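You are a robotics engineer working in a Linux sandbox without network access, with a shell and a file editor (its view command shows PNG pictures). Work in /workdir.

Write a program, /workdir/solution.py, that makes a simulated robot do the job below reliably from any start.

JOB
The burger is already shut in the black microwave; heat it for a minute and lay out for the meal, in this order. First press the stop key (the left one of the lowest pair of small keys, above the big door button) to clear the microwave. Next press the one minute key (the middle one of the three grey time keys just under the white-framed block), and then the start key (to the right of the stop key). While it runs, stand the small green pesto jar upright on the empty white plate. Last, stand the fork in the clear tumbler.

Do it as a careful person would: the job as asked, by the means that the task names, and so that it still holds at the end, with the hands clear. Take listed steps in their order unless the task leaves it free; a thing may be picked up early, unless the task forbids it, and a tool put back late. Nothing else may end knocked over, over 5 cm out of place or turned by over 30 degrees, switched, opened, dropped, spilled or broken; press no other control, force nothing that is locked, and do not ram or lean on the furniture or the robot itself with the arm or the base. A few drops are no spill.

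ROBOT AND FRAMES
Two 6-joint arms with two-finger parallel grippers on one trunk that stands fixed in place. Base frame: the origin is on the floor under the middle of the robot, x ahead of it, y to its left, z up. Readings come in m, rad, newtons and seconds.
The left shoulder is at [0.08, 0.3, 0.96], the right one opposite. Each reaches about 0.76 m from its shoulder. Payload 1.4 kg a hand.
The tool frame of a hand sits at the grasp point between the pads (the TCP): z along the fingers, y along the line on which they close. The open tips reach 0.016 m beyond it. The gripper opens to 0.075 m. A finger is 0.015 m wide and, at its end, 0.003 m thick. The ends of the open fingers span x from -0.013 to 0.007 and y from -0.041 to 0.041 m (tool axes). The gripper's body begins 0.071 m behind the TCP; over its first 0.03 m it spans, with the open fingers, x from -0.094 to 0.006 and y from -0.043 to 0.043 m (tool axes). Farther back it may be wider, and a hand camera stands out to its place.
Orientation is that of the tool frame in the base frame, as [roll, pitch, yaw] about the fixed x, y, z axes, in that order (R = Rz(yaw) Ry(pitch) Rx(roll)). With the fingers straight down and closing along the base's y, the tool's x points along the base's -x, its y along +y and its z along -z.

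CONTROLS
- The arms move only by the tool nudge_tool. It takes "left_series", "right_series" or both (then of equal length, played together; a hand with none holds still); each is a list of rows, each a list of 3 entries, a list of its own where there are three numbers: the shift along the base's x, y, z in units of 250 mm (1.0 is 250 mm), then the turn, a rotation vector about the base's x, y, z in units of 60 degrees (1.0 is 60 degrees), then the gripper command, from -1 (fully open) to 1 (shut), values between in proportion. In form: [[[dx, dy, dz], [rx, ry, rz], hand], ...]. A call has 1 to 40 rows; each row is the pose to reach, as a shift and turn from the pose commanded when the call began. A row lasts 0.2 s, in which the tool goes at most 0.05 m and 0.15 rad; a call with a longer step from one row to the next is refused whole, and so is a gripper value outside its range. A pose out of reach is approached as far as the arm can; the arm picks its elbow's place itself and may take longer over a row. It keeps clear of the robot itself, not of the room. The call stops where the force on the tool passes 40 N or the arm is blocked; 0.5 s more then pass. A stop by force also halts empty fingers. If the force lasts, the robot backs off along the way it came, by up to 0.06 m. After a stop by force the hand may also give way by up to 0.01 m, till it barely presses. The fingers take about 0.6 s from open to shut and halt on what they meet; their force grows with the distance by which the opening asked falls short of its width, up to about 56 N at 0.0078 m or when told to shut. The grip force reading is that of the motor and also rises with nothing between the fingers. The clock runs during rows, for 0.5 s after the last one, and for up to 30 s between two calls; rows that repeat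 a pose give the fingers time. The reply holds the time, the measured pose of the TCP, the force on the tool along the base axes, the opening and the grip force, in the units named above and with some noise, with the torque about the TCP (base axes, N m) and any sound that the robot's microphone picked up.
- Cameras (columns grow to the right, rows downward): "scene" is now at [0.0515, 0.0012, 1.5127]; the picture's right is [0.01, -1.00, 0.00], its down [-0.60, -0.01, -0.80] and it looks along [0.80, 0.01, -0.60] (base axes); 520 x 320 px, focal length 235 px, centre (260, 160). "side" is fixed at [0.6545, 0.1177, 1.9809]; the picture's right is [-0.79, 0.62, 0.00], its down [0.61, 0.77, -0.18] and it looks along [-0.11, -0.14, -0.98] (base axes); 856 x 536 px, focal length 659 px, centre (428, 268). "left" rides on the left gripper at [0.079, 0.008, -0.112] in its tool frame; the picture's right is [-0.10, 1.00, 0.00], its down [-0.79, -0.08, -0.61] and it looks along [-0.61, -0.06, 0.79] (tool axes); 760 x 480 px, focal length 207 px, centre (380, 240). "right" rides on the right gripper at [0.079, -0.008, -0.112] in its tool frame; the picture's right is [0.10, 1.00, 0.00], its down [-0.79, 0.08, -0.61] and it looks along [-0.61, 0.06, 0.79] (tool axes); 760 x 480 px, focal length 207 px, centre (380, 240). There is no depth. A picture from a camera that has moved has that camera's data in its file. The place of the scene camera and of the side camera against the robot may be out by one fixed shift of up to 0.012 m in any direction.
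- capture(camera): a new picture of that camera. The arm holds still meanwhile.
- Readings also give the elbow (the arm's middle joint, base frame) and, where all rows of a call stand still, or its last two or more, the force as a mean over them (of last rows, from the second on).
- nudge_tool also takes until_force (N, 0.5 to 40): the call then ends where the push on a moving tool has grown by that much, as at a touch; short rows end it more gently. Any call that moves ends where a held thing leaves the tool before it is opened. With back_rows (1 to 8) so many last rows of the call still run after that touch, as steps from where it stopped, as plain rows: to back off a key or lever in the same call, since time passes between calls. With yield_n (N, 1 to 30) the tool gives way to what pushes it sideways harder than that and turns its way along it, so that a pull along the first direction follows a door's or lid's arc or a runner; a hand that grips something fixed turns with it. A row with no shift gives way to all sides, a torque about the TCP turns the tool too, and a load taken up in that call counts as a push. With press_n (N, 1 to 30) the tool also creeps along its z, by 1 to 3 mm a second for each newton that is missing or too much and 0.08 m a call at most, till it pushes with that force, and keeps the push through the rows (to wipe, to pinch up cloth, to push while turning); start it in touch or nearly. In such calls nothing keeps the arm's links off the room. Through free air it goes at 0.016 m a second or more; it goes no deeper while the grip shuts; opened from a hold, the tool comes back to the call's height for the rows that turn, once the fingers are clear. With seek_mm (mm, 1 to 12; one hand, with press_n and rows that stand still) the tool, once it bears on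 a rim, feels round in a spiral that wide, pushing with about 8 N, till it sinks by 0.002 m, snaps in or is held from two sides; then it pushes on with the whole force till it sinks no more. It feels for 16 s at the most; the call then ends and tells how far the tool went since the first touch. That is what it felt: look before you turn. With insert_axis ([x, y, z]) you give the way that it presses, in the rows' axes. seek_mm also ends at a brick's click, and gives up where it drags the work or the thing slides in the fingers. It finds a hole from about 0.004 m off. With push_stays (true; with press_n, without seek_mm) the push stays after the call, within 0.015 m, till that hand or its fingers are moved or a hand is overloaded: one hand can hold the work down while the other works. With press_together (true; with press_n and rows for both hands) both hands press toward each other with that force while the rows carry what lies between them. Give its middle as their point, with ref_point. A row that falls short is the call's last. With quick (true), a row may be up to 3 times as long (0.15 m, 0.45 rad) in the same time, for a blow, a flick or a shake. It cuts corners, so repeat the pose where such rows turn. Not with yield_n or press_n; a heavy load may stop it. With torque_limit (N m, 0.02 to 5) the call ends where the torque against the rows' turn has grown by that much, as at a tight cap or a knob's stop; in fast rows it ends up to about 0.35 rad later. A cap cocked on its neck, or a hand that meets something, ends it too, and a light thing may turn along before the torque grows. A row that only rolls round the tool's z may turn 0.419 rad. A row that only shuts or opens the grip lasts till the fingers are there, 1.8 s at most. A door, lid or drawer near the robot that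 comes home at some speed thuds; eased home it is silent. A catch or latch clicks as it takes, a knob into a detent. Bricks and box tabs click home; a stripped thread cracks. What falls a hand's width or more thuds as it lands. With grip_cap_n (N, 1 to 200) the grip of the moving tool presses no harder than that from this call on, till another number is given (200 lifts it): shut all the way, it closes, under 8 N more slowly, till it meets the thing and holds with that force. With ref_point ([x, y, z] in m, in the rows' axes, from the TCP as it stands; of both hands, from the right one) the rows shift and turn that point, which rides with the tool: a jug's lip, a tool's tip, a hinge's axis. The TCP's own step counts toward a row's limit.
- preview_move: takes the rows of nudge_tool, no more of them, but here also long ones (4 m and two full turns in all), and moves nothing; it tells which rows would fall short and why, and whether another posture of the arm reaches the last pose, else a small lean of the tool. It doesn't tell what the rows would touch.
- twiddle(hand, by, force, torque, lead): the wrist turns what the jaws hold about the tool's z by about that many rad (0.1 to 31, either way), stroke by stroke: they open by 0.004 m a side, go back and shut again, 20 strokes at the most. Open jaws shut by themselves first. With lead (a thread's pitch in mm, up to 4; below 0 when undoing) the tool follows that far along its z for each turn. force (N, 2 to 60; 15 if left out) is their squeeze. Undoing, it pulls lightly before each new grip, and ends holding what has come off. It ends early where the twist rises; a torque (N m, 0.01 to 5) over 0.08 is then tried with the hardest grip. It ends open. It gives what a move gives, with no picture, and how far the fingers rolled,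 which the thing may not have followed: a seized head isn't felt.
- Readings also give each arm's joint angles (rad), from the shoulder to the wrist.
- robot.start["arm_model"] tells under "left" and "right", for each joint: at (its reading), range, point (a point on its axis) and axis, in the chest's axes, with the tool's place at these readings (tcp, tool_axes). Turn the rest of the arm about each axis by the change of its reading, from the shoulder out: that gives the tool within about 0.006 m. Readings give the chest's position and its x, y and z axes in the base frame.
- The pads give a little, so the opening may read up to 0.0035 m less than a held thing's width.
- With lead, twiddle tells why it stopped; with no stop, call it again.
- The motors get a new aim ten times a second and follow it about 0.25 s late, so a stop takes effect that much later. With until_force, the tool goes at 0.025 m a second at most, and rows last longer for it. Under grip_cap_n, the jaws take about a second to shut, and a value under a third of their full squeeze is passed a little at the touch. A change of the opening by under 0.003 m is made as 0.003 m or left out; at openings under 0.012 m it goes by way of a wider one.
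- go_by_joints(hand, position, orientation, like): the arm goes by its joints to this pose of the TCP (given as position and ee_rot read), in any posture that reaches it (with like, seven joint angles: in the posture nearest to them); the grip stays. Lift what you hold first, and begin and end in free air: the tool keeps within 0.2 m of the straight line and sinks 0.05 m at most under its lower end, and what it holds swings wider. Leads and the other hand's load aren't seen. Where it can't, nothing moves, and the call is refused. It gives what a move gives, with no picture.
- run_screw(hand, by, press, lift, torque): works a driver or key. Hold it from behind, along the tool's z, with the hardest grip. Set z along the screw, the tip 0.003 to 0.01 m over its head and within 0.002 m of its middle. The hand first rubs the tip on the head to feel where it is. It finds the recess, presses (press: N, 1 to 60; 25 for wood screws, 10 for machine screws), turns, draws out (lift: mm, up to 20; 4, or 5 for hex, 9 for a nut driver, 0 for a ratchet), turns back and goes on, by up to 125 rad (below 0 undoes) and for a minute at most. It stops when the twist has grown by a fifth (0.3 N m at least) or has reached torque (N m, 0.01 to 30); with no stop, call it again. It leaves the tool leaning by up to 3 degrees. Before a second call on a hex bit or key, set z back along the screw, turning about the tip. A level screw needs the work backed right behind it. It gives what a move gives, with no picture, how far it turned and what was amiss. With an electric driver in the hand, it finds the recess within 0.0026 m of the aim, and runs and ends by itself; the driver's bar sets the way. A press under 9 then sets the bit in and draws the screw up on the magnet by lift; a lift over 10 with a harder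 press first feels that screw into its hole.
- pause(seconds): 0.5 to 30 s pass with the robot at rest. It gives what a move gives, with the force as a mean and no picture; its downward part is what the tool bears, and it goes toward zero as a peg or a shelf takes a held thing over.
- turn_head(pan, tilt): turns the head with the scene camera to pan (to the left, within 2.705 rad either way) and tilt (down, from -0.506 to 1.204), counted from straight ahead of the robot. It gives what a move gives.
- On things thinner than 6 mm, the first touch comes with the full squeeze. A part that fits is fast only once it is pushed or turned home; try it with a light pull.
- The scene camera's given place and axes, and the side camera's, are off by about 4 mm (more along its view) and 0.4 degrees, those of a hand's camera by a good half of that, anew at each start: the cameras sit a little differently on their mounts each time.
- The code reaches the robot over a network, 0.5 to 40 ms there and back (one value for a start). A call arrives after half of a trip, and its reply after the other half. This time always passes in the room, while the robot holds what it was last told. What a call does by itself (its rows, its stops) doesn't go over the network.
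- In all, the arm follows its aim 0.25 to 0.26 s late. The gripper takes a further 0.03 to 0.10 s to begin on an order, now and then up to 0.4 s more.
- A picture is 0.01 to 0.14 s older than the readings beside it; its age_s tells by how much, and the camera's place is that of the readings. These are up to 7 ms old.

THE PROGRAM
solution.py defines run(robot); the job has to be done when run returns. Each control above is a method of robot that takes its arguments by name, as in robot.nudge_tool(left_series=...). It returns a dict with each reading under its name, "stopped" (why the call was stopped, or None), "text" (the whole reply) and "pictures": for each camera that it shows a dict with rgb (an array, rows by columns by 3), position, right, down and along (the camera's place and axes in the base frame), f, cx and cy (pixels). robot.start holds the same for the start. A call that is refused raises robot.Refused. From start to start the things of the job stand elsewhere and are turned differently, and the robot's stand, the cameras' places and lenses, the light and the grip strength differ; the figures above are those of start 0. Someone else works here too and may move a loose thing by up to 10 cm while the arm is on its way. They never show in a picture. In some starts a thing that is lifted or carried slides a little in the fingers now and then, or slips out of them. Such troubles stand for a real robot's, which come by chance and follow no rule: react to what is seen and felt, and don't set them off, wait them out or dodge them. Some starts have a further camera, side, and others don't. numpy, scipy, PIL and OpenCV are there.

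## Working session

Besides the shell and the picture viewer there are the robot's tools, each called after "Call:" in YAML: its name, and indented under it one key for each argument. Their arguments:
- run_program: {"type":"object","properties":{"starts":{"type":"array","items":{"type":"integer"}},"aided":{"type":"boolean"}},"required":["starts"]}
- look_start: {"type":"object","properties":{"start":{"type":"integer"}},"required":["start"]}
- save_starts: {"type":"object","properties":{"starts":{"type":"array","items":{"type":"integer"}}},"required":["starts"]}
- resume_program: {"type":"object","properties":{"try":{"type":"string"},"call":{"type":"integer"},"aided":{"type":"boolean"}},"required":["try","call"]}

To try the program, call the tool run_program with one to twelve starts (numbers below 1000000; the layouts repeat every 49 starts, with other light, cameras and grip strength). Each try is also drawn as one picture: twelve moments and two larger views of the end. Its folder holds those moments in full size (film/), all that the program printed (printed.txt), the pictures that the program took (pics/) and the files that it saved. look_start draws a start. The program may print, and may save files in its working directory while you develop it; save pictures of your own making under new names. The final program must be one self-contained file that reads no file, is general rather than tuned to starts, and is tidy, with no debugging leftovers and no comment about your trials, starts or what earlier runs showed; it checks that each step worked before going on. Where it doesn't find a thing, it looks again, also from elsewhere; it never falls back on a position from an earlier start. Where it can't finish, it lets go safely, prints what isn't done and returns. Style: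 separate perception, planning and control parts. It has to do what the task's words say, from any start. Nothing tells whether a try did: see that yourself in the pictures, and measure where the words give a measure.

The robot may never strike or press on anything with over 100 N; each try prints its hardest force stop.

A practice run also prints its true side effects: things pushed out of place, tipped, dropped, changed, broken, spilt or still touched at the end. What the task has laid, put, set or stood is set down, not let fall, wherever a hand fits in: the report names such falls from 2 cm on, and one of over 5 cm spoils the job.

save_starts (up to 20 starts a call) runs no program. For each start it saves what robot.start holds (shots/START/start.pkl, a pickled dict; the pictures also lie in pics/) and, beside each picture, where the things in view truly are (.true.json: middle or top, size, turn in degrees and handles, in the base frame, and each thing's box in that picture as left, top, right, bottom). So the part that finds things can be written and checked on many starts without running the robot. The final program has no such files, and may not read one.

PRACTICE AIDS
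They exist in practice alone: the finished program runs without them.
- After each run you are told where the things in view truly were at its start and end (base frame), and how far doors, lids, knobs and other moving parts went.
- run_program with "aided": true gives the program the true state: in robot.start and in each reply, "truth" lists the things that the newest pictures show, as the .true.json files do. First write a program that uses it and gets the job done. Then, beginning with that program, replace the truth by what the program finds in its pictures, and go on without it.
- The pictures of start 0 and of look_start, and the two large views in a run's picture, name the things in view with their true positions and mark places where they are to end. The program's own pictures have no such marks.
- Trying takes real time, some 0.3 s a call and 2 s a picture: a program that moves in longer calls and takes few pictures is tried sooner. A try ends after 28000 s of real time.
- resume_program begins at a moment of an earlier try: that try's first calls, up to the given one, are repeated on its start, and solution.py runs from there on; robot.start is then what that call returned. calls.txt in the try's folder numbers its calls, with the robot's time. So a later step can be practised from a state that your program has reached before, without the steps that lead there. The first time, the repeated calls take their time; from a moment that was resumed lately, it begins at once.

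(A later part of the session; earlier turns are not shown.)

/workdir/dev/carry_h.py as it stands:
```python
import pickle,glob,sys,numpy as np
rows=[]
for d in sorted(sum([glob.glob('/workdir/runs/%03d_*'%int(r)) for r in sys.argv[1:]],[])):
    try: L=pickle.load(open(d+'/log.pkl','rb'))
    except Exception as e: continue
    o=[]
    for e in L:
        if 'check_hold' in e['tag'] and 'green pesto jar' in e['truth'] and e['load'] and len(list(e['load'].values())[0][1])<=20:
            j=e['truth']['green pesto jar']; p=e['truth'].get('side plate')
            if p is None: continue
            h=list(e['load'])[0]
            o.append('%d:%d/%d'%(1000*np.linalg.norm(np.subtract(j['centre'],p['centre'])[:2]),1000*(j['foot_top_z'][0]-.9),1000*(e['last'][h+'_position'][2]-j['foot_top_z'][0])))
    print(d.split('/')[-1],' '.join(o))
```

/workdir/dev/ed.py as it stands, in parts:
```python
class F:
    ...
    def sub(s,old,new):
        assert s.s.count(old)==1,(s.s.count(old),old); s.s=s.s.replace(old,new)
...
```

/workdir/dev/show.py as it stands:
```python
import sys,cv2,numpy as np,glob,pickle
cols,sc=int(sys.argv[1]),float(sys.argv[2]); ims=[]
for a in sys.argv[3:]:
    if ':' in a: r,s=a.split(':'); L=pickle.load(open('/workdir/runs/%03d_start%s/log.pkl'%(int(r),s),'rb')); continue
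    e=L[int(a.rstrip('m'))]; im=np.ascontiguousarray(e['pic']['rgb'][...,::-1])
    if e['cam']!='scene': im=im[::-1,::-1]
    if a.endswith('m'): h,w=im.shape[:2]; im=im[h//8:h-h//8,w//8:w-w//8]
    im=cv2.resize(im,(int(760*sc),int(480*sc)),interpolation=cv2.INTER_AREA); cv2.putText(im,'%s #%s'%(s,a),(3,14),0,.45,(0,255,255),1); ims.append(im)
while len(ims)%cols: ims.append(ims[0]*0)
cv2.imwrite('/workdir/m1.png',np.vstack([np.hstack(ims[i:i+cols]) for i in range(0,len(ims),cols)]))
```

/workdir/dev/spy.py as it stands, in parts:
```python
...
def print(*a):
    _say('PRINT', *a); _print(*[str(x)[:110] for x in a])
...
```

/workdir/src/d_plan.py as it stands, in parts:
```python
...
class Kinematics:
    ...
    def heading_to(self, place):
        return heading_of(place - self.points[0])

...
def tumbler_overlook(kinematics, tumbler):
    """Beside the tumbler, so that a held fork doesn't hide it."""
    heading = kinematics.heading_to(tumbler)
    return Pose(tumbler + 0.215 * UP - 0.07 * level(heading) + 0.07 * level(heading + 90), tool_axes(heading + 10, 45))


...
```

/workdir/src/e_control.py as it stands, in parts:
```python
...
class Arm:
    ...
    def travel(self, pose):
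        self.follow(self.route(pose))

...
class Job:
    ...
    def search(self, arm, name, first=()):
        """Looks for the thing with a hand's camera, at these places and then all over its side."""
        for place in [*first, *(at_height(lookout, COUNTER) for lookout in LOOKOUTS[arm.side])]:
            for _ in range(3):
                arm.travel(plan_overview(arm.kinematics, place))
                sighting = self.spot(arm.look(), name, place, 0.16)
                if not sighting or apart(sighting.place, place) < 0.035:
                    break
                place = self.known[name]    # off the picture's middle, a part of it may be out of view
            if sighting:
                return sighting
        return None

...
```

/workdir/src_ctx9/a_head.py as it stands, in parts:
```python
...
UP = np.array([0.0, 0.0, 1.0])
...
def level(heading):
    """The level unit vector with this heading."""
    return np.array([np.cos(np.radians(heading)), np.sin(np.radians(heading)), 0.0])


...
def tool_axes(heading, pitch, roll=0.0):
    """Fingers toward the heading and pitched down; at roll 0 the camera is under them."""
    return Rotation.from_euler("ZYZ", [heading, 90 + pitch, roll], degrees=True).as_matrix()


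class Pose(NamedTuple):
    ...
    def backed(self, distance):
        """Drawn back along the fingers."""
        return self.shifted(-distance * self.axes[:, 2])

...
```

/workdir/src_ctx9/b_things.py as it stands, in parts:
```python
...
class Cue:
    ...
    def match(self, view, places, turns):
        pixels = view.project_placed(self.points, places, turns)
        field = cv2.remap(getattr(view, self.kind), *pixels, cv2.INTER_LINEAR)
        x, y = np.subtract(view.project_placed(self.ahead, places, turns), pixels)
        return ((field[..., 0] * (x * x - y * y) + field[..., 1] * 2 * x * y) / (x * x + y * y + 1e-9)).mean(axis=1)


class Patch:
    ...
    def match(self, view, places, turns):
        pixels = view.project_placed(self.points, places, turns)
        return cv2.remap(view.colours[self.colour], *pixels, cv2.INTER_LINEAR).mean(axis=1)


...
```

Call:
run_program:
  starts: [200987,131415,34555,200971,183,222,200956,363,370,372]
  aided: true

```text
start 200987: the program ran to its end; ended at 137 s after 127 calls; force stops 0; side effects: none; picture: runs/038_start200987/film.png
truly, at the start (base frame, m): stop key middle [0.804, -0.289, 0.976], slid to -0.0 (shut 0.0, open 0.001); one min key middle [0.798, -0.309, 1.046], slid to -0.0 (shut 0.0, open 0.001); start key middle [0.793, -0.327, 0.977], slid to -0.0 (shut 0.0, open 0.001); green pesto jar middle [0.524, -0.289, 0.943], turned -119.0 degrees; side plate middle [0.472, -0.004, 0.91], turned 57.0 degrees; fork middle [0.433, 0.295, 0.911], turned 134.0 degrees; tumbler middle [0.59, 0.21, 0.946], turned -90.0 degrees; lid middle [0.524, -0.289, 0.983], turned -120.0 degrees; top drawer middle [0.592, 0.467, 0.779], slid to 0.0 (shut 0.0, open 0.475); right cupboard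 door middle [0.394, -0.135, 0.51], turned to 0.0 degrees (shut 0.0, open 108.0); pasta bag middle [0.714, -0.409, 0.962], turned -180.0 degrees; second drawer middle [0.592, 0.467, 0.635], slid to 0.0 (shut 0.0, open 0.475)
truly, at the end (base frame, m): stop key middle [0.804, -0.289, 0.976], slid to -0.0 (shut 0.0, open 0.001); one min key middle [0.798, -0.309, 1.046], slid to -0.0 (shut 0.0, open 0.001); start key middle [0.793, -0.327, 0.977], slid to -0.0 (shut 0.0, open 0.001); green pesto jar middle [0.477, -0.002, 0.949], turned -84.0 degrees; side plate middle [0.472, -0.004, 0.91], turned 57.0 degrees; fork middle [0.62, 0.203, 0.99], turned 170.0 degrees; tumbler middle [0.59, 0.21, 0.946], turned -90.0 degrees; lid middle [0.477, -0.002, 0.989], turned -84.0 degrees
truly, parts that move: stop key slides from 0 (shut) to 1 (open) mm: -0 at the start, -0 to -0 on the way, -0 at the end; one min key slides from 0 (shut) to 1 (open) mm: -0 at the start, -0 to -0 on the way, -0 at the end; start key slides from 0 (shut) to 1 (open) mm: -0 at the start, -0 to -0 on the way, -0 at the end; top drawer slides from 0 (shut) to 475 (open) mm: 0 at the start, 0 to 0 on the way, 0 at the end; right cupboard door turns from 0 (shut) to 108 (open) degrees: 0 at the start, 0 to 0 on the way, 0 at the end; second drawer slides from 0 (shut) to 475 (open) mm: 0 at the start, 0 to 0 on the way, 0 at the end; microwave wall switch turns from -10 (shut) to 10 (open) degrees: 10 at the start, 10 to 10 on the way, 10 at the end; pizza key slides from 0 (shut) to 1 (open) mm: -0 at the start, -0 to -0 on the way, -0 at the end
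Done.

start 131415: the program ran to its end; ended at 118 s after 120 calls; force stops 0; side effects: none; picture: runs/038_start131415/film.png
truly, at the start (base frame, m): stop key middle [0.804, -0.289, 0.976], slid to -0.0 (shut 0.0, open 0.001); one min key middle [0.798, -0.309, 1.046], slid to -0.0 (shut 0.0, open 0.001); start key middle [0.793, -0.327, 0.977], slid to -0.0 (shut 0.0, open 0.001); green pesto jar middle [0.528, -0.259, 0.943], turned -85.0 degrees; side plate middle [0.511, 0.029, 0.91], turned -167.0 degrees; fork middle [0.456, 0.338, 0.911], turned -175.0 degrees; tumbler middle [0.591, 0.23, 0.946], turned -154.0 degrees; lid middle [0.528, -0.259, 0.983], turned -85.0 degrees; top drawer middle [0.592, 0.467, 0.779], slid to 0.0 (shut 0.0, open 0.475); right cupboard door middle [0.394, -0.135, 0.51], turned to 0.0 degrees (shut 0.0, open 108.0); pasta bag middle [0.714, -0.409, 0.962], turned -180.0 degrees; second drawer middle [0.592, 0.467, 0.635], slid to 0.0 (shut 0.0, open 0.475)
truly, at the end (base frame, m): stop key middle [0.804, -0.289, 0.976], slid to -0.0 (shut 0.0, open 0.001); one min key middle [0.798, -0.309, 1.046], slid to -0.0 (shut 0.0, open 0.001); start key middle [0.793, -0.327, 0.977], slid to -0.0 (shut 0.0, open 0.001); green pesto jar middle [0.515, 0.037, 0.949], turned -55.0 degrees; side plate middle [0.511, 0.029, 0.91], turned -167.0 degrees; fork middle [0.622, 0.228, 0.99], turned 175.0 degrees; tumbler middle [0.591, 0.23, 0.946], turned -154.0 degrees
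truly, parts that move: stop key slides from 0 (shut) to 1 (open) mm: -0 at the start, -0 to -0 on the way, -0 at the end; one min key slides from 0 (shut) to 1 (open) mm: -0 at the start, -0 to -0 on the way, -0 at the end; start key slides from 0 (shut) to 1 (open) mm: -0 at the start, -0 to -0 on the way, -0 at the end; top drawer slides from 0 (shut) to 475 (open) mm: 0 at the start, 0 to 0 on the way, 0 at the end; right cupboard door turns from 0 (shut) to 108 (open) degrees: 0 at the start, 0 to 0 on the way, 0 at the end; second drawer slides from 0 (shut) to 475 (open) mm: 0 at the start, 0 to 0 on the way, 0 at the end; thaw by weight key slides from 0 (shut) to 1 (open) mm: -0 at the start, -0 to -0 on the way, -0 at the end; pizza key slides from 0 (shut) to 1 (open) mm: -0 at the start, -0 to -0 on the way, -0 at the end
Done.

start 34555: the program ran to its end; ended at 123 s after 118 calls; force stops 0; side effects: none; picture: runs/038_start34555/film.png
truly, at the start (base frame, m): stop key middle [0.804, -0.289, 0.976], slid to -0.0 (shut 0.0, open 0.001); one min key middle [0.798, -0.309, 1.046], slid to -0.0 (shut 0.0, open 0.001); start key middle [0.793, -0.327, 0.977], slid to -0.0 (shut 0.0, open 0.001); green pesto jar middle [0.453, -0.212, 0.943], turned 129.0 degrees; side plate middle [0.507, 0.004, 0.91], turned -5.0 degrees; fork middle [0.397, 0.286, 0.911], turned -114.0 degrees; tumbler middle [0.592, 0.337, 0.946], turned -25.0 degrees; lid middle [0.453, -0.212, 0.983], turned 128.0 degrees; top drawer middle [0.592, 0.467, 0.779], slid to 0.0 (shut 0.0, open 0.475); second drawer middle [0.592, 0.467, 0.635], slid to 0.0 (shut 0.0, open 0.475); right cupboard door middle [0.394, -0.135, 0.51], turned to 0.0 degrees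 (shut 0.0, open 108.0); pasta bag middle [0.714, -0.409, 0.962], turned -180.0 degrees
truly, at the end (base frame, m): stop key middle [0.804, -0.289, 0.976], slid to -0.0 (shut 0.0, open 0.001); one min key middle [0.798, -0.309, 1.046], slid to -0.0 (shut 0.0, open 0.001); start key middle [0.793, -0.327, 0.977], slid to -0.0 (shut 0.0, open 0.001); green pesto jar middle [0.506, 0.002, 0.949], turned 150.0 degrees; side plate middle [0.507, 0.004, 0.91], turned -5.0 degrees; fork middle [0.623, 0.342, 0.99], turned -170.0 degrees; tumbler middle [0.592, 0.337, 0.946], turned -25.0 degrees; lid middle [0.506, 0.002, 0.989], turned 150.0 degrees; microwave wall switch middle [0.716, -0.439, 1.046], turned to 10.0 degrees (shut -10.0, open 10.0)
truly, parts that move: stop key slides from 0 (shut) to 1 (open) mm: -0 at the start, -0 to -0 on the way, -0 at the end; one min key slides from 0 (shut) to 1 (open) mm: -0 at the start, -0 to -0 on the way, -0 at the end; start key slides from 0 (shut) to 1 (open) mm: -0 at the start, -0 to -0 on the way, -0 at the end; top drawer slides from 0 (shut) to 475 (open) mm: 0 at the start, 0 to 0 on the way, 0 at the end; second drawer slides from 0 (shut) to 475 (open) mm: 0 at the start, 0 to 0 on the way, 0 at the end; right cupboard door turns from 0 (shut) to 108 (open) degrees: 0 at the start, 0 to 0 on the way, 0 at the end; microwave wall switch turns from -10 (shut) to 10 (open) degrees: 10 at the start, 10 to 10 on the way, 10 at the end; pizza key slides from 0 (shut) to 1 (open) mm: -0 at the start, -0 to -0 on the way, -0 at the end
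Done.

start 200971: the program ran to its end; ended at 122 s after 118 calls; force stops 0; side effects: none; picture: runs/038_start200971/film.png
truly, at the start (base frame, m): stop key middle [0.804, -0.389, 0.976], slid to -0.0 (shut 0.0, open 0.001); one min key middle [0.798, -0.409, 1.046], slid to -0.0 (shut 0.0, open 0.001); start key middle [0.793, -0.427, 0.977], slid to -0.0 (shut 0.0, open 0.001); green pesto jar middle [0.475, -0.273, 0.943], turned -21.0 degrees; side plate middle [0.532, -0.083, 0.91], turned 0.0 degrees; fork middle [0.433, 0.118, 0.911], turned 137.0 degrees; tumbler middle [0.59, 0.11, 0.946], turned -90.0 degrees; lid middle [0.475, -0.273, 0.983], turned -21.0 degrees; top drawer middle [0.592, 0.367, 0.779], slid to 0.0 (shut 0.0, open 0.475); second drawer middle [0.592, 0.367, 0.635], slid to 0.0 (shut 0.0, open 0.475); right cupboard door middle [0.394, -0.235, 0.51], turned to 0.0 degrees (shut 0.0, open 108.0)
truly, at the end (base frame, m): stop key middle [0.804, -0.389, 0.976], slid to -0.0 (shut 0.0, open 0.001); one min key middle [0.798, -0.409, 1.046], slid to -0.0 (shut 0.0, open 0.001); start key middle [0.793, -0.427, 0.977], slid to -0.0 (shut 0.0, open 0.001); green pesto jar middle [0.534, -0.083, 0.949], turned 0.0 degrees; side plate middle [0.532, -0.083, 0.91], turned 0.0 degrees; fork middle [0.619, 0.099, 0.991], turned 164.0 degrees; tumbler middle [0.59, 0.11, 0.946], turned -90.0 degrees; lid middle [0.534, -0.083, 0.989], turned 0.0 degrees
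truly, parts that move: stop key slides from 0 (shut) to 1 (open) mm: -0 at the start, -0 to -0 on the way, -0 at the end; one min key slides from 0 (shut) to 1 (open) mm: -0 at the start, -0 to -0 on the way, -0 at the end; start key slides from 0 (shut) to 1 (open) mm: -0 at the start, -0 to -0 on the way, -0 at the end; top drawer slides from 0 (shut) to 475 (open) mm: 0 at the start, 0 to 0 on the way, 0 at the end; second drawer slides from 0 (shut) to 475 (open) mm: 0 at the start, 0 to 0 on the way, 0 at the end; right cupboard door turns from 0 (shut) to 108 (open) degrees: 0 at the start, 0 to 0 on the way, 0 at the end; pizza key slides from 0 (shut) to 1 (open) mm: -0 at the start, -0 to -0 on the way, -0 at the end; thaw by weight key slides from 0 (shut) to 1 (open) mm: -0 at the start, -0 to -0 on the way, -0 at the end
Done.

start 183: the program ran to its end; ended at 203 s after 230 calls; force stops 0; side effects: none; picture: runs/038_start183/film.png
truly, at the start (base frame, m): stop key middle [0.804, -0.289, 0.976], slid to -0.0 (shut 0.0, open 0.001); one min key middle [0.798, -0.309, 1.046], slid to -0.0 (shut 0.0, open 0.001); start key middle [0.793, -0.327, 0.977], slid to -0.0 (shut 0.0, open 0.001); green pesto jar middle [0.59, -0.265, 0.943], turned -171.0 degrees; side plate middle [0.472, 0.023, 0.91], turned 5.0 degrees; fork middle [0.426, 0.257, 0.911], turned 152.0 degrees; tumbler middle [0.591, 0.223, 0.946], turned -177.0 degrees; lid middle [0.59, -0.265, 0.983], turned -171.0 degrees; top drawer middle [0.592, 0.467, 0.779], slid to 0.0 (shut 0.0, open 0.475); second drawer middle [0.592, 0.467, 0.635], slid to 0.0 (shut 0.0, open 0.475); right cupboard door middle [0.394, -0.135, 0.51], turned to 0.0 degrees (shut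 0.0, open 108.0); pasta bag middle [0.714, -0.409, 0.962], turned -180.0 degrees
truly, at the end (base frame, m): stop key middle [0.804, -0.289, 0.976], slid to -0.0 (shut 0.0, open 0.001); one min key middle [0.798, -0.309, 1.046], slid to -0.0 (shut 0.0, open 0.001); start key middle [0.793, -0.327, 0.977], slid to -0.0 (shut 0.0, open 0.001); green pesto jar middle [0.476, 0.028, 0.949], turned -131.0 degrees; side plate middle [0.472, 0.023, 0.91], turned 5.0 degrees; fork middle [0.459, 0.202, 0.911], turned 155.0 degrees; tumbler middle [0.591, 0.223, 0.946], turned -177.0 degrees
truly, parts that move: stop key slides from 0 (shut) to 1 (open) mm: -0 at the start, -0 to -0 on the way, -0 at the end; one min key slides from 0 (shut) to 1 (open) mm: -0 at the start, -0 to -0 on the way, -0 at the end; start key slides from 0 (shut) to 1 (open) mm: -0 at the start, -0 to -0 on the way, -0 at the end; top drawer slides from 0 (shut) to 475 (open) mm: 0 at the start, 0 to 0 on the way, 0 at the end; second drawer slides from 0 (shut) to 475 (open) mm: 0 at the start, 0 to 0 on the way, 0 at the end; right cupboard door turns from 0 (shut) to 108 (open) degrees: 0 at the start, 0 to 0 on the way, 0 at the end; thaw by weight key slides from 0 (shut) to 1 (open) mm: -0 at the start, -0 to -0 on the way, -0 at the end; pizza key slides from 0 (shut) to 1 (open) mm: -0 at the start, -0 to -0 on the way, -0 at the end
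Setback: the tumbler is not where it was.
Setback: the tumbler is not where it was.
Setback: the tumbler is not where it was.
Setback: the tumbler is not where it was.
Setback: the tumbler is not where it was.
Not done: standing the fork in the tumbler, waiting for the microwave (the tumbler is not where it was).

start 222: the program ran to its end; ended at 123 s after 118 calls; force stops 0; side effects: none; picture: runs/038_start222/film.png
truly, at the start (base frame, m): green pesto jar middle [0.578, -0.245, 0.943], turned 20.0 degrees; side plate middle [0.608, -0.087, 0.91], turned -177.0 degrees; fork middle [0.369, 0.275, 0.911], turned 83.0 degrees; tumbler middle [0.529, 0.112, 0.946], turned -129.0 degrees; lid middle [0.578, -0.245, 0.983], turned 20.0 degrees; top drawer middle [0.592, 0.467, 0.779], slid to 0.0 (shut 0.0, open 0.475); second drawer middle [0.592, 0.467, 0.635], slid to 0.0 (shut 0.0, open 0.475); right cupboard door middle [0.394, -0.135, 0.51], turned to 0.0 degrees (shut 0.0, open 108.0); pasta bag middle [0.714, -0.409, 0.962], turned -180.0 degrees
truly, at the end (base frame, m): stop key middle [0.804, -0.289, 0.976], slid to -0.0 (shut 0.0, open 0.001); one min key middle [0.798, -0.309, 1.046], slid to -0.0 (shut 0.0, open 0.001); start key middle [0.793, -0.327, 0.977], slid to -0.0 (shut 0.0, open 0.001); green pesto jar middle [0.614, -0.085, 0.949], turned 37.0 degrees; side plate middle [0.608, -0.087, 0.91], turned -177.0 degrees; fork middle [0.559, 0.103, 0.991], turned 158.0 degrees; tumbler middle [0.529, 0.112, 0.946], turned -129.0 degrees; lid middle [0.614, -0.085, 0.989], turned 37.0 degrees
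truly, parts that move: top drawer slides from 0 (shut) to 475 (open) mm: 0 at the start, 0 to 0 on the way, 0 at the end; second drawer slides from 0 (shut) to 475 (open) mm: 0 at the start, 0 to 0 on the way, 0 at the end; right cupboard door turns from 0 (shut) to 108 (open) degrees: 0 at the start, 0 to 0 on the way, 0 at the end; stop key slides from 0 (shut) to 1 (open) mm: -0 at the start, -0 to -0 on the way, -0 at the end; one min key slides from 0 (shut) to 1 (open) mm: -0 at the start, -0 to -0 on the way, -0 at the end; start key slides from 0 (shut) to 1 (open) mm: -0 at the start, -0 to -0 on the way, -0 at the end; microwave wall switch turns from -10 (shut) to 10 (open) degrees: 10 at the start, 10 to 10 on the way, 10 at the end; pizza key slides from 0 (shut) to 1 (open) mm: -0 at the start, -0 to -0 on the way, -0 at the end
Done.

start 200956: the program ran to its end; ended at 124 s after 118 calls; force stops 0; side effects: none; picture: runs/038_start200956/film.png
truly, at the start (base frame, m): stop key middle [0.804, -0.389, 0.976], slid to -0.0 (shut 0.0, open 0.001); start key middle [0.793, -0.427, 0.977], slid to -0.0 (shut 0.0, open 0.001); green pesto jar middle [0.56, -0.264, 0.943], turned -30.0 degrees; side plate middle [0.529, -0.1, 0.91], turned 94.0 degrees; fork middle [0.413, 0.224, 0.911], turned 109.0 degrees; tumbler middle [0.519, 0.111, 0.946], turned 173.0 degrees; lid middle [0.56, -0.264, 0.983], turned -30.0 degrees; top drawer middle [0.592, 0.367, 0.779], slid to 0.0 (shut 0.0, open 0.475); second drawer middle [0.592, 0.367, 0.635], slid to 0.0 (shut 0.0, open 0.475); right cupboard door middle [0.394, -0.235, 0.51], turned to 0.0 degrees (shut 0.0, open 108.0)
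truly, at the end (base frame, m): stop key middle [0.804, -0.389, 0.976], slid to -0.0 (shut 0.0, open 0.001); one min key middle [0.798, -0.409, 1.046], slid to -0.0 (shut 0.0, open 0.001); start key middle [0.793, -0.427, 0.977], slid to -0.0 (shut 0.0, open 0.001); green pesto jar middle [0.542, -0.098, 0.949], turned -9.0 degrees; side plate middle [0.529, -0.1, 0.91], turned 94.0 degrees; fork middle [0.546, 0.097, 0.989], turned -20.0 degrees; tumbler middle [0.519, 0.111, 0.946], turned 174.0 degrees; lid middle [0.542, -0.098, 0.989], turned -9.0 degrees
truly, parts that move: stop key slides from 0 (shut) to 1 (open) mm: -0 at the start, -0 to -0 on the way, -0 at the end; start key slides from 0 (shut) to 1 (open) mm: -0 at the start, -0 to -0 on the way, -0 at the end; top drawer slides from 0 (shut) to 475 (open) mm: 0 at the start, 0 to 0 on the way, 0 at the end; second drawer slides from 0 (shut) to 475 (open) mm: 0 at the start, 0 to 0 on the way, 0 at the end; right cupboard door turns from 0 (shut) to 108 (open) degrees: 0 at the start, 0 to 0 on the way, 0 at the end; one min key slides from 0 (shut) to 1 (open) mm: -0 at the start, -0 to -0 on the way, -0 at the end; thaw by weight key slides from 0 (shut) to 1 (open) mm: -0 at the start, -0 to -0 on the way, -0 at the end; pizza key slides from 0 (shut) to 1 (open) mm: -0 at the start, -0 to -0 on the way, -0 at the end
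Done.

start 363: the program ran to its end; ended at 123 s after 121 calls; force stops 0; side effects: none; picture: runs/038_start363/film.png
truly, at the start (base frame, m): stop key middle [0.754, -0.289, 0.976], slid to -0.0 (shut 0.0, open 0.001); one min key middle [0.748, -0.309, 1.046], slid to -0.0 (shut 0.0, open 0.001); start key middle [0.743, -0.327, 0.977], slid to -0.0 (shut 0.0, open 0.001); green pesto jar middle [0.388, -0.12, 0.943], turned -106.0 degrees; side plate middle [0.511, 0.048, 0.91], turned 5.0 degrees; fork middle [0.345, 0.216, 0.911], turned -105.0 degrees; tumbler middle [0.444, 0.298, 0.946], turned 177.0 degrees; lid middle [0.388, -0.12, 0.983], turned -107.0 degrees; pasta bag middle [0.664, -0.409, 0.962], turned -180.0 degrees; microwave wall switch middle [0.666, -0.439, 1.046], turned to 10.0 degrees (shut -10.0, open 10.0); ten sec key middle [0.742, -0.329, 1.046], slid to -0.0 (shut 0.0, open 0.001); weight up key middle [0.744, -0.324, 1.012], slid to -0.0 (shut 0.0, open 0.001); ready meal key middle [0.742, -0.329, 1.065], slid to -0.0 (shut 0.0, open 0.001); time of day key middle [0.744, -0.324, 0.997], slid to -0.0 (shut 0.0, open 0.001); cook power key middle [0.748, -0.309, 1.031], slid to -0.0 (shut 0.0, open 0.001); pizza key middle [0.742, -0.329, 1.081], slid to -0.0 (shut 0.0, open 0.001)
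truly, at the end (base frame, m): stop key middle [0.754, -0.289, 0.976], slid to -0.0 (shut 0.0, open 0.001); one min key middle [0.748, -0.309, 1.046], slid to -0.0 (shut 0.0, open 0.001); start key middle [0.743, -0.327, 0.977], slid to -0.0 (shut 0.0, open 0.001); green pesto jar middle [0.513, 0.052, 0.949], turned -103.0 degrees; side plate middle [0.511, 0.048, 0.91], turned 4.0 degrees; fork middle [0.474, 0.297, 0.988], turned -2.0 degrees; tumbler middle [0.444, 0.298, 0.946], turned 177.0 degrees; microwave wall switch middle [0.666, -0.439, 1.046], turned to 10.0 degrees (shut -10.0, open 10.0); pasta bag middle [0.664, -0.409, 0.962], turned -180.0 degrees
truly, parts that move: stop key slides from 0 (shut) to 1 (open) mm: -0 at the start, -0 to -0 on the way, -0 at the end; one min key slides from 0 (shut) to 1 (open) mm: -0 at the start, -0 to -0 on the way, -0 at the end; start key slides from 0 (shut) to 1 (open) mm: -0 at the start, -0 to -0 on the way, -0 at the end; microwave wall switch turns from -10 (shut) to 10 (open) degrees: 10 at the start, 10 to 10 on the way, 10 at the end; ten sec key slides from 0 (shut) to 1 (open) mm: -0 at the start, -0 to -0 on the way, -0 at the end; weight up key slides from 0 (shut) to 1 (open) mm: -0 at the start, -0 to -0 on the way, -0 at the end; ready meal key slides from 0 (shut) to 1 (open) mm: -0 at the start, -0 to -0 on the way, -0 at the end; time of day key slides from 0 (shut) to 1 (open) mm: -0 at the start, -0 to -0 on the way, -0 at the end
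Done.

start 370: the program ran to its end; ended at 126 s after 121 calls; force stops 0; side effects: none; picture: runs/038_start370/film.png
truly, at the start (base frame, m): stop key middle [0.804, -0.289, 0.976], slid to -0.0 (shut 0.0, open 0.001); one min key middle [0.798, -0.309, 1.046], slid to -0.0 (shut 0.0, open 0.001); start key middle [0.793, -0.327, 0.977], slid to -0.0 (shut 0.0, open 0.001); green pesto jar middle [0.501, -0.237, 0.943], turned 100.0 degrees; side plate middle [0.483, -0.014, 0.91], turned 3.0 degrees; fork middle [0.494, 0.286, 0.911], turned -108.0 degrees; tumbler middle [0.597, 0.227, 0.946], turned -103.0 degrees; lid middle [0.501, -0.237, 0.983], turned 100.0 degrees; top drawer middle [0.592, 0.467, 0.779], slid to 0.0 (shut 0.0, open 0.475); second drawer middle [0.592, 0.467, 0.635], slid to 0.0 (shut 0.0, open 0.475); right cupboard door middle [0.394, -0.135, 0.51], turned to 0.0 degrees (shut 0.0, open 108.0); pasta bag middle [0.714, -0.409, 0.962], turned -180.0 degrees
truly, at the end (base frame, m): stop key middle [0.804, -0.289, 0.976], slid to -0.0 (shut 0.0, open 0.001); one min key middle [0.798, -0.309, 1.046], slid to -0.0 (shut 0.0, open 0.001); start key middle [0.793, -0.327, 0.977], slid to -0.0 (shut 0.0, open 0.001); green pesto jar middle [0.49, -0.008, 0.949], turned 127.0 degrees; side plate middle [0.483, -0.014, 0.91], turned 3.0 degrees; fork middle [0.628, 0.227, 0.99], turned -179.0 degrees; tumbler middle [0.597, 0.227, 0.946], turned -103.0 degrees; lid middle [0.49, -0.008, 0.989], turned 127.0 degrees
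truly, parts that move: stop key slides from 0 (shut) to 1 (open) mm: -0 at the start, -0 to -0 on the way, -0 at the end; one min key slides from 0 (shut) to 1 (open) mm: -0 at the start, -0 to -0 on the way, -0 at the end; start key slides from 0 (shut) to 1 (open) mm: -0 at the start, -0 to -0 on the way, -0 at the end; top drawer slides from 0 (shut) to 475 (open) mm: 0 at the start, 0 to 0 on the way, 0 at the end; second drawer slides from 0 (shut) to 475 (open) mm: 0 at the start, 0 to 0 on the way, 0 at the end; right cupboard door turns from 0 (shut) to 108 (open) degrees: 0 at the start, 0 to 0 on the way, 0 at the end; thaw by weight key slides from 0 (shut) to 1 (open) mm: -0 at the start, -0 to -0 on the way, -0 at the end; pizza key slides from 0 (shut) to 1 (open) mm: -0 at the start, -0 to -0 on the way, -0 at the end
Done.

start 372: the program ran to its end; ended at 118 s after 119 calls; force stops 0; side effects: none; picture: runs/038_start372/film.png
truly, at the start (base frame, m): stop key middle [0.804, -0.389, 0.976], slid to -0.0 (shut 0.0, open 0.001); start key middle [0.793, -0.427, 0.977], slid to -0.0 (shut 0.0, open 0.001); green pesto jar middle [0.497, -0.361, 0.943], turned 69.0 degrees; side plate middle [0.541, -0.172, 0.91], turned 162.0 degrees; fork middle [0.45, 0.247, 0.911], turned 158.0 degrees; tumbler middle [0.534, 0.117, 0.946], turned -176.0 degrees; lid middle [0.497, -0.361, 0.983], turned 69.0 degrees; top drawer middle [0.592, 0.367, 0.779], slid to 0.0 (shut 0.0, open 0.475); second drawer middle [0.592, 0.367, 0.635], slid to 0.0 (shut 0.0, open 0.475); right cupboard door middle [0.394, -0.235, 0.51], turned to 0.0 degrees (shut 0.0, open 108.0)
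truly, at the end (base frame, m): stop key middle [0.804, -0.389, 0.976], slid to -0.0 (shut 0.0, open 0.001); one min key middle [0.798, -0.409, 1.046], slid to -0.0 (shut 0.0, open 0.001); start key middle [0.793, -0.427, 0.977], slid to -0.0 (shut 0.0, open 0.001); green pesto jar middle [0.547, -0.174, 0.949], turned 93.0 degrees; side plate middle [0.541, -0.172, 0.91], turned 162.0 degrees; fork middle [0.561, 0.1, 0.991], turned 147.0 degrees; tumbler middle [0.535, 0.118, 0.946], turned -177.0 degrees; lid middle [0.547, -0.174, 0.989], turned 93.0 degrees
truly, parts that move: stop key slides from 0 (shut) to 1 (open) mm: -0 at the start, -0 to -0 on the way, -0 at the end; start key slides from 0 (shut) to 1 (open) mm: -0 at the start, -0 to -0 on the way, -0 at the end; top drawer slides from 0 (shut) to 475 (open) mm: 0 at the start, 0 to 0 on the way, 0 at the end; second drawer slides from 0 (shut) to 475 (open) mm: 0 at the start, 0 to 0 on the way, 0 at the end; right cupboard door turns from 0 (shut) to 108 (open) degrees: 0 at the start, 0 to 0 on the way, 0 at the end; one min key slides from 0 (shut) to 1 (open) mm: -0 at the start, -0 to -0 on the way, -0 at the end; pizza key slides from 0 (shut) to 1 (open) mm: -0 at the start, -0 to -0 on the way, -0 at the end; thaw by weight key slides from 0 (shut) to 1 (open) mm: -0 at the start, -0 to -0 on the way, -0 at the end
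Done.
```

```bash
cd /workdir && python dev/carry_h.py 38; grep -n "tumbler\|PRINT" runs/038_start183/log.txt | cut -c1-170 | head -50
```

```text
038_start131415 288:0/27 290:3/31 289:31/30 246:32/30 204:40/30 160:30/29 118:32/29 84:33/30 52:31/30 21:32/30 4:31/30 15:32/31
038_start183 311:0/32 307:10/34 307:24/35 332:32/34 360:31/35 386:34/34 403:31/33 414:32/33 415:-1/31 411:0/34 410:19/36 385:48/34 344:26/34 302:32/34 260:31/35 220:34/34 177:30/35 138:27/35 105:30/35 72:29/35 41:32/36 24:27/36 9:25/37
038_start200956 166:0/27 167:6/32 167:25/32 132:35/32 92:32/31 66:33/30 39:37/30 27:32/29 10:28/30
038_start200971 198:0/40 201:7/43 200:32/43 161:39/42 124:31/43 83:34/43 56:29/43 30:31/43 15:32/44
038_start200987 289:0/39 290:9/42 290:27/42 250:38/41 211:31/42 171:31/42 132:34/41 94:32/41 67:33/41 42:34/41 26:32/42 14:31/42
038_start222 160:0/54 162:5/57 162:23/58 161:34/58 126:49/56 89:33/56 50:36/56 30:37/57 23:31/56
038_start34555 222:0/46 225:16/49 225:38/49 190:48/48 150:37/49 107:40/48 79:39/49 53:40/49 37:39/49
038_start363 208:0/36 216:5/40 214:31/39 176:35/39 132:27/40 87:31/39 58:30/39 31:29/39 3:30/40
038_start370 223:0/26 225:0/30 225:32/29 188:36/29 152:36/28 117:29/29 80:29/30 43:32/29 23:31/30 6:31/29
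038_start372 194:0/41 196:7/44 196:40/44 159:43/43 122:35/43 87:30/44 61:30/43 36:36/43 23:32/44
7:   #4 find_round scene tumbler 0.45 (597 219 900) err(6 -4)
117:   #58 find_round scene tumbler 0.37 (596 219 900) err(5 -4)
157:   #69 find_round left tumbler 0.35 (585 217 886) err(-6 -6)
158:   #70 find_round scene tumbler 0.38 (597 219 900) err(6 -4)
160:   #72 find_round left tumbler 0.35 (585 218 888) err(-6 -5)
161:   #73 find_round scene tumbler 0.38 (597 219 900) err(6 -4)
163:   #75 find_round left tumbler 0.36 (585 218 887) err(-6 -5)
164:   #76 find_round scene tumbler 0.37 (597 219 900) err(6 -4)
165:PRINT Setback: the tumbler is not where it was.
168:   #78 find_round left tumbler 0.36 (585 222 891) err(-6 -1)
169:   #79 find_round scene tumbler 0.37 (597 219 900) err(6 -4)
171:   #81 find_round left tumbler 0.34 (585 222 891) err(-6 -1)
172:   #82 find_round scene tumbler 0.37 (597 219 900) err(6 -4)
174:   #84 find_round left tumbler 0.35 (585 222 893) err(-6 -1)
175:   #85 find_round scene tumbler 0.38 (597 219 900) err(6 -4)
176:PRINT Setback: the tumbler is not where it was.
178:   #87 find_round left tumbler 0.36 (584 224 894) err(-7 1)
179:   #88 find_round scene tumbler 0.38 (597 219 900) err(6 -4)
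181:   #90 find_round left tumbler 0.37 (585 222 893) err(-6 -1)
182:   #91 find_round scene tumbler 0.37 (597 219 900) err(6 -4)
184:   #93 find_round left tumbler 0.29 (732 114 886) err(141 -109)
185:   #94 find_round scene tumbler 0.37 (597 219 900) err(6 -4)
186:PRINT Setback: the tumbler is not where it was.
188:   #96 find_round left tumbler 0.28 (741 118 884) err(150 -105)
189:   #97 find_round scene tumbler 0.37 (597 219 900) err(6 -4)
191:   #99 find_round left tumbler 0.27 (713 126 902) err(122 -97)
192:   #100 find_round scene tumbler 0.37 (597 219 900) err(6 -4)
194:   #102 find_round left tumbler 0.37 (585 222 892) err(-6 -1)
195:   #103 find_round scene tumbler 0.38 (597 219 900) err(6 -4)
196:PRINT Setback: the tumbler is not where it was.
198:   #105 find_round left tumbler 0.37 (585 222 893) err(-6 -1)
199:   #106 find_round scene tumbler 0.37 (597 219 900) err(6 -4)
201:   #108 find_round left tumbler 0.39 (585 217 886) err(-6 -6)
202:   #109 find_round scene tumbler 0.37 (597 219 900) err(6 -4)
204:   #111 find_round left tumbler 0.26 (764 62 899) err(173 -161)
205:   #112 find_round scene tumbler 0.38 (597 219 900) err(6 -4)
206:PRINT Setback: the tumbler is not where it was.
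219:PRINT Not done: standing the fork in the tumbler, waiting for the microwave (the tumbler is not where it was).
```

```bash
cd /workdir/dev && python show.py 2 0.85 38:183 69 93 && cd .. && grep -h "find_round left tumbler" runs/0{16,17,18,19,24,25,29,38}_*/log.txt | awk '{print $5}' | sort -n | awk '{a[NR]=$1} END{print NR, a[1],a[int(NR*.05)],a[int(NR*.1)],a[int(NR*.25)],a[int(NR*.5)],a[NR]}'; for d in runs/0{16,17,18,19,24,25,29,38}_*; do s=$(grep -h -m1 "find_round left tumbler" $d/log.txt | awk '{print $5}'); echo "$s $d"; done | sort -n | head -14; sed -n 150,158p runs/038_start183/log.txt | cut -c1-200
```

```text
191 0.26 0.35 0.39 0.55 0.60 0.77
 runs/024_start527
0.27 runs/016_start232
0.35 runs/038_start183
0.36 runs/025_start200915
0.42 runs/016_start214
0.43 runs/029_start200950
0.44 runs/017_start222
0.44 runs/018_start426
0.46 runs/024_start222
0.48 runs/017_start346
0.48 runs/025_start200937
0.49 runs/016_start316
0.49 runs/018_start436
0.50 runs/016_start222
151.8 take_fork/lower L n1 d(0.0 0.0 -6.0) p(482.9 193.4 917.6) F(-0 -0 2) w32 lag7
152.6 take_fork/lower L n1 d(0.0 0.0 -6.0) p(483.7 193.8 915.0) F(3 -1 5) w32 lag11
153.3 take_fork/lower L n1 d(0.0 0.0 -6.0) p(483.6 193.4 914.5) F(3 0 9) w32 lag16
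154.6 grip/set_fingers L n2 d(0.0 0.0 0.0) p(487.2 197.1 914.0) F(2 0 7) w8 lag16
   TRUE fork (458 209 911) yaw 156.0 tilt 0 [0.9, 0.922]
155.9 stand_fork/take_fork L n4 d(-12.9 7.2 50.2) p(467.3 201.4 940.5) F(0 -1 -3) w8 lag-8 in(29 -6 -10) tilt3/p66
157.9 place_fork/travel L n7 d(68.5 99.7 166.5) p(536.8 299.2 1118.9) F(-9 1 -8) w8 lag4 in(27 -5 -13) tilt18/p45
   #69 find_round left tumbler 0.35 (585 217 886) err(-6 -6)
   #70 find_round scene tumbler 0.38 (597 219 900) err(6 -4)
```

View /workdir/m1.png

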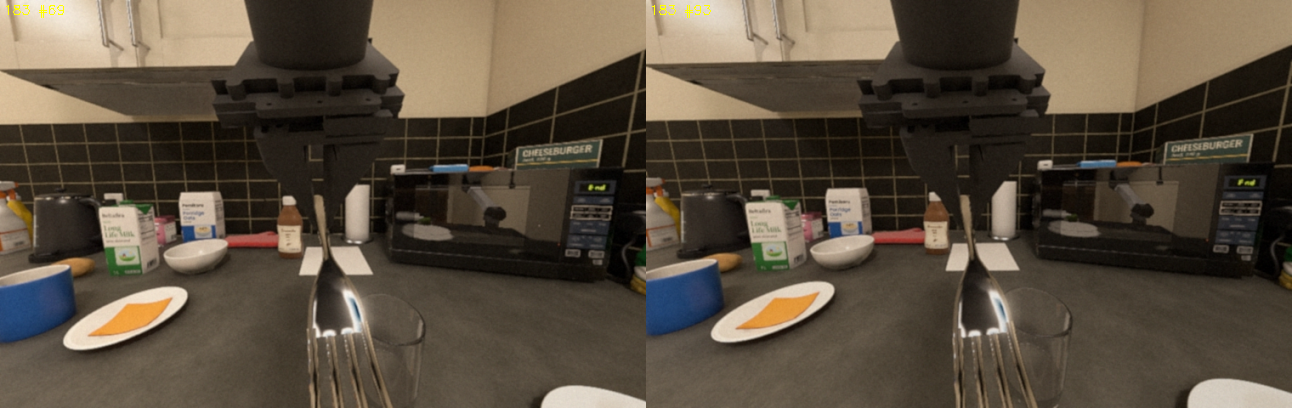

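```bash
cd /workdir && cat > dev/margins.py <<'EOF'
import glob,re,sys,collections,numpy as np
S=collections.defaultdict(list)
for d in sorted(sum([glob.glob('/workdir/runs/%03d_*'%int(r)) for r in sys.argv[1:]],[])):
    try: L=open(d+'/log.txt').read().split('\n')
    except Exception: continue
    tag=''; seen=collections.Counter()
    for l in L:
        m=re.match(r'[\d.]+ (\S+)',l)
        if m: tag=m.group(1)
        m=re.match(r'\s+#(\d+) (find_round|track_round|find_fork|track_fork) (\w+) (sto jar|e plate|tumbler|fork) ([\d.]+)',l)
        if m:
            k=(m.group(2),'scene' if m.group(3)=='scene' else 'hand',m.group(4),tag if m.group(3)!='scene' else '')
            S[k].append((float(m.group(5)),d.split('/')[-1].replace('_start',':')+'#'+m.group(1)))
        m=re.match(r'\s+#(\d+) (find_standing_fork|track_panel) ([\d.]+)',l)
        if m: S[(m.group(2),)].append((float(m.group(3)),d.split('/')[-1].replace('_start',':')+'#'+m.group(1)))
for k,v in sorted(S.items()):
    v.sort(); a=np.array([x for x,_ in v])
    if len(a)>8: print(' '.join(k),'n',len(a),'p5 %.2f p50 %.2f |'%tuple(np.percentile(a,[5,50])),' '.join('%.2f %s'%x for x in v[:4]))
EOF
python dev/margins.py 17 18 19 24 25 29 38
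```

```text
find_fork hand fork search/travel n 102 p5 0.65 p50 0.82 | 0.55 025:200937#71 0.55 029:200970#45 0.55 029:200970#46 0.62 029:200971#53
find_fork hand fork take_fork/steer n 181 p5 0.22 p50 0.67 | 0.10 025:200924#40 0.16 017:222#51 0.17 038:200956#43 0.18 017:363#42
find_fork hand fork take_fork/travel n 97 p5 0.31 p50 0.75 | 0.27 029:200950#41 0.28 017:373#44 0.28 019:526#56 0.28 029:200949#58
find_fork scene fork  n 80 p5 0.53 p50 0.65 | 0.43 025:200937#70 0.48 025:200923#39 0.49 019:501#41 0.52 018:432#36
find_round hand e plate place_jar/set_jar_down n 75 p5 0.55 p50 0.71 | 0.49 029:200956#35 0.53 024:222#36 0.53 025:200908#36 0.54 017:363#37
find_round hand sto jar make_room/set_jar_down n 13 p5 0.73 p50 0.85 | 0.72 018:453#18 0.73 025:200912#19 0.82 025:200937#21 0.82 029:200949#20
find_round hand sto jar place_jar/set_jar_down n 75 p5 0.76 p50 0.83 | 0.72 018:453#51 0.72 025:200902#39 0.74 024:45685#35 0.75 017:356#39
find_round hand sto jar take_jar/travel n 93 p5 0.72 p50 0.82 | 0.67 029:200976#23 0.69 018:453#9 0.71 017:372#23 0.71 019:503#22
find_round hand tumbler fork_in_tumbler/travel n 76 p5 0.50 p50 0.60 | 0.34 029:200963#48 0.45 018:426#49 0.45 019:518#64 0.49 025:200937#82
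find_round hand tumbler place_fork/travel n 90 p5 0.34 p50 0.60 | 0.26 038:183#111 0.27 038:183#99 0.28 038:183#96 0.29 038:183#93
find_round scene e plate  n 229 p5 0.89 p50 0.97 | 0.30 025:200948#25 0.50 029:200976#36 0.53 025:200915#28 0.77 025:200948#36
find_round scene sto jar  n 229 p5 0.54 p50 0.67 | 0.47 024:45685#55 0.48 017:352#50 0.50 018:434#49 0.52 029:200977#66
find_round scene tumbler  n 324 p5 0.20 p50 0.37 | 0.14 029:200950#48 0.15 038:34555#48 0.16 029:200949#69 0.16 029:200950#47
find_standing_fork n 76 p5 0.64 p50 0.75 | 0.55 025:200937#81 0.59 025:200937#80 0.60 029:200963#48 0.63 025:200937#82
track_fork hand fork take_fork/steer n 362 p5 0.38 p50 0.88 | 0.22 029:200956#40 0.25 025:200904#41 0.29 029:200956#41 0.31 025:200923#45
track_fork hand fork take_fork/travel n 194 p5 0.67 p50 0.87 | 0.32 029:200949#58 0.33 029:200950#41 0.36 017:368#44 0.39 017:357#39
track_panel n 1193 p5 0.79 p50 0.94 | 0.70 029:200967#11 0.71 038:200987#9 0.72 017:356#12 0.74 018:431#12
track_round hand e plate carry_jar/steer n 77 p5 0.83 p50 0.94 | 0.52 025:200948#35 0.57 029:200976#35 0.67 029:200976#38 0.82 019:527#47
track_round hand sto jar take_jar/steer n 186 p5 0.53 p50 0.72 | 0.30 019:497#25 0.45 019:526#37 0.45 025:200912#37 0.46 025:200948#24
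```

```bash
cd /workdir && python - <<'EOF'
import glob,re,numpy as np
A=[];B=[];F=[]
for d in sorted(glob.glob('runs/0*_*')):
    if int(d[5:8])<16 or int(d[5:8]) in (22,23,26): continue
    try: L=open(d+'/log.txt').read().split('\n')
    except Exception: continue
    k=0;j=0
    for l in L:
        if 'find_round' in l and 'sto jar' in l: k=0
        m=re.match(r'\s+#(\d+) track_round \w+ sto jar ([\d.]+)',l)
        if m: (A,B)[min(k,1)].append((float(m.group(2)),d[5:].replace('_start',':')+'#'+m.group(1))); k+=1
    last=None
    for l in L:
        m=re.match(r'\s+#(\d+) track_fork \w+ fork ([\d.]+)',l)
        if m and m.group(1)!=last: F.append((float(m.group(2)),d[5:].replace('_start',':')+'#'+m.group(1))); last=m.group(1)
for v in (A,B,F): v.sort(); print(len(v),np.median([x for x,_ in v]),v[:9])
EOF
cd dev; python show.py 3 0.6 19:497 23 24 25
```

```text
110 0.745 [(0.48, '016:311#24'), (0.58, '025:200912#36'), (0.59, '018:453#35'), (0.6, '016:315#23'), (0.63, '019:503#23'), (0.63, '025:200902#26'), (0.63, '029:200976#24'), (0.64, '018:453#10'), (0.64, '025:200912#10')]
110 0.67 [(0.3, '019:497#25'), (0.45, '019:526#37'), (0.45, '025:200912#37'), (0.46, '025:200948#24'), (0.47, '024:493#24'), (0.49, '016:311#25'), (0.49, '029:200956#25'), (0.49, '038:200987#24'), (0.51, '017:374#25')]
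332 0.88 [(0.32, '017:315#41'), (0.32, '038:200987#44'), (0.33, '018:453#57'), (0.34, '017:222#47'), (0.36, '017:368#42'), (0.4, '017:346#40'), (0.41, '038:183#62'), (0.42, '029:200949#59'), (0.46, '019:526#57')]
```

View /workdir/m1.png

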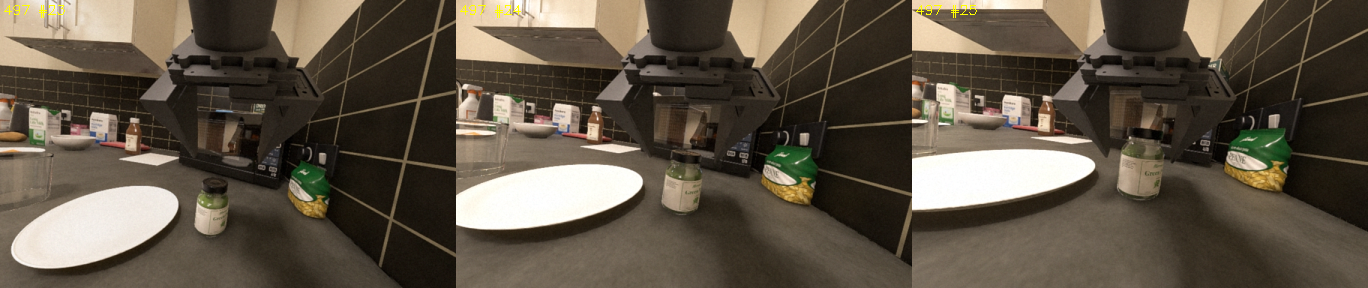

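```bash
cd /workdir && for x in 038_start200987:44 038_start183:62 017_start222:47 017_start368:42 017_start346:40; do d=${x%:*}; n=${x#*:}; echo == $x; grep -B3 -m1 "#$n track_fork" runs/$d/log.txt | cut -c1-130; done; grep -n "tumbler_overlook" src/*.py
```

```text
== 038_start200987:44
   #43 track_fork left fork 0.84 (439 294 900) h134 err(6 -1) -0
87.0 take_fork/steer L n4 d(27.6 -3.8 -63.9) p(429.3 303.3 958.0) F(-9 1 -3) w32 lag1
   TRUE fork (486 347 911) yaw 133.0 tilt 0 [0.9, 0.922]
   #44 track_fork left fork 0.32 (446 290 901) h313 err(-40 -57) 180
== 038_start183:62
   #61 track_fork left fork 0.69 (356 307 901) h326 err(-70 50) 174
128.7 take_fork/steer L n4 d(26.5 -5.4 -60.8) p(422.3 265.9 951.9) F(-6 1 -1) w32 lag0
   TRUE fork (455 203 911) yaw 155.0 tilt 0 [0.9, 0.922]
   #62 track_fork left fork 0.41 (430 240 900) h338 err(-25 37) -177
== 017_start222:47
   #46 track_fork left fork 0.91 (374 265 899) h82 err(-10 25) -3
106.4 take_fork/steer L n3 d(-4.1 -30.8 -34.4) p(371.3 234.6 940.9) F(-3 2 -0) w32 lag5
   TRUE fork (402 206 911) yaw 85.0 tilt 0 [0.9, 0.922]
   #47 track_fork left fork 0.34 (375 263 900) h255 err(-27 57) 170
== 017_start368:42
   #41 track_fork left fork 0.41 (467 223 902) h333 err(81 7) -128
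73.0 take_fork/steer L n4 d(16.0 2.5 -62.3) p(385.9 201.1 972.6) F(-8 3 -4) w32 lag2
   TRUE fork (437 203 911) yaw 100.0 tilt 0 [0.9, 0.922]
   #42 track_fork left fork 0.36 (383 201 900) h120 err(-54 -2) 20
== 017_start346:40
   #39 track_fork left fork 0.87 (442 298 895) h229 err(-3 -0) 1
74.9 take_fork/steer L n4 d(16.7 -16.9 -63.9) p(442.9 304.6 965.4) F(-5 0 -2) w32 lag2
   TRUE fork (434 240 911) yaw -131.0 tilt 0 [0.9, 0.922]
   #40 track_fork left fork 0.40 (452 274 896) h229 err(18 34) 0
src/d_plan.py:282:def tumbler_overlook(kinematics, tumbler):
src/e_control.py:575:            arm.travel(tumbler_overlook(arm.kinematics, expected))
src/e_control.py:602:            arm.travel(tumbler_overlook(arm.kinematics, self.known["tumbler"]).backed(distance))
```

```bash
cd /workdir && PYTHONPATH=dev python - <<'EOF'
from ed import F
with F('src/d_plan.py') as f:
    f.sub('''def tumbler_overlook(kinematics, tumbler):
    """Beside the tumbler, so that a held fork doesn't hide it."""
    heading = kinematics.heading_to(tumbler)
    return Pose(tumbler + 0.215 * UP - 0.07 * level(heading) + 0.07 * level(heading + 90), tool_axes(heading + 10, 45))
''','''def tumbler_overlook(kinematics, tumbler, aside):
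    """This far to the left of the tumbler, so that a held fork doesn't hide it."""
    heading = kinematics.heading_to(tumbler)
    position = tumbler + 0.215 * UP - 0.07 * level(heading) + aside * level(heading + 90)
    return Pose(position, tool_axes(heading + 10 * np.sign(aside), 45))
''')
with F('src/e_control.py') as f:
    f.sub('''        for _ in range(3):
            expected = self.known["tumbler"]
            arm.travel(tumbler_overlook(arm.kinematics, expected))
''','''        for aside in (0.105, 0.13, -0.09):
            expected = self.known["tumbler"]
            arm.travel(tumbler_overlook(arm.kinematics, expected, aside))
''')
    f.sub('tumbler_overlook(arm.kinematics, self.known["tumbler"]).backed(distance)', 'tumbler_overlook(arm.kinematics, self.known["tumbler"], 0.07).backed(distance)')
EOF
python build.py
```

```text
(no output)
```

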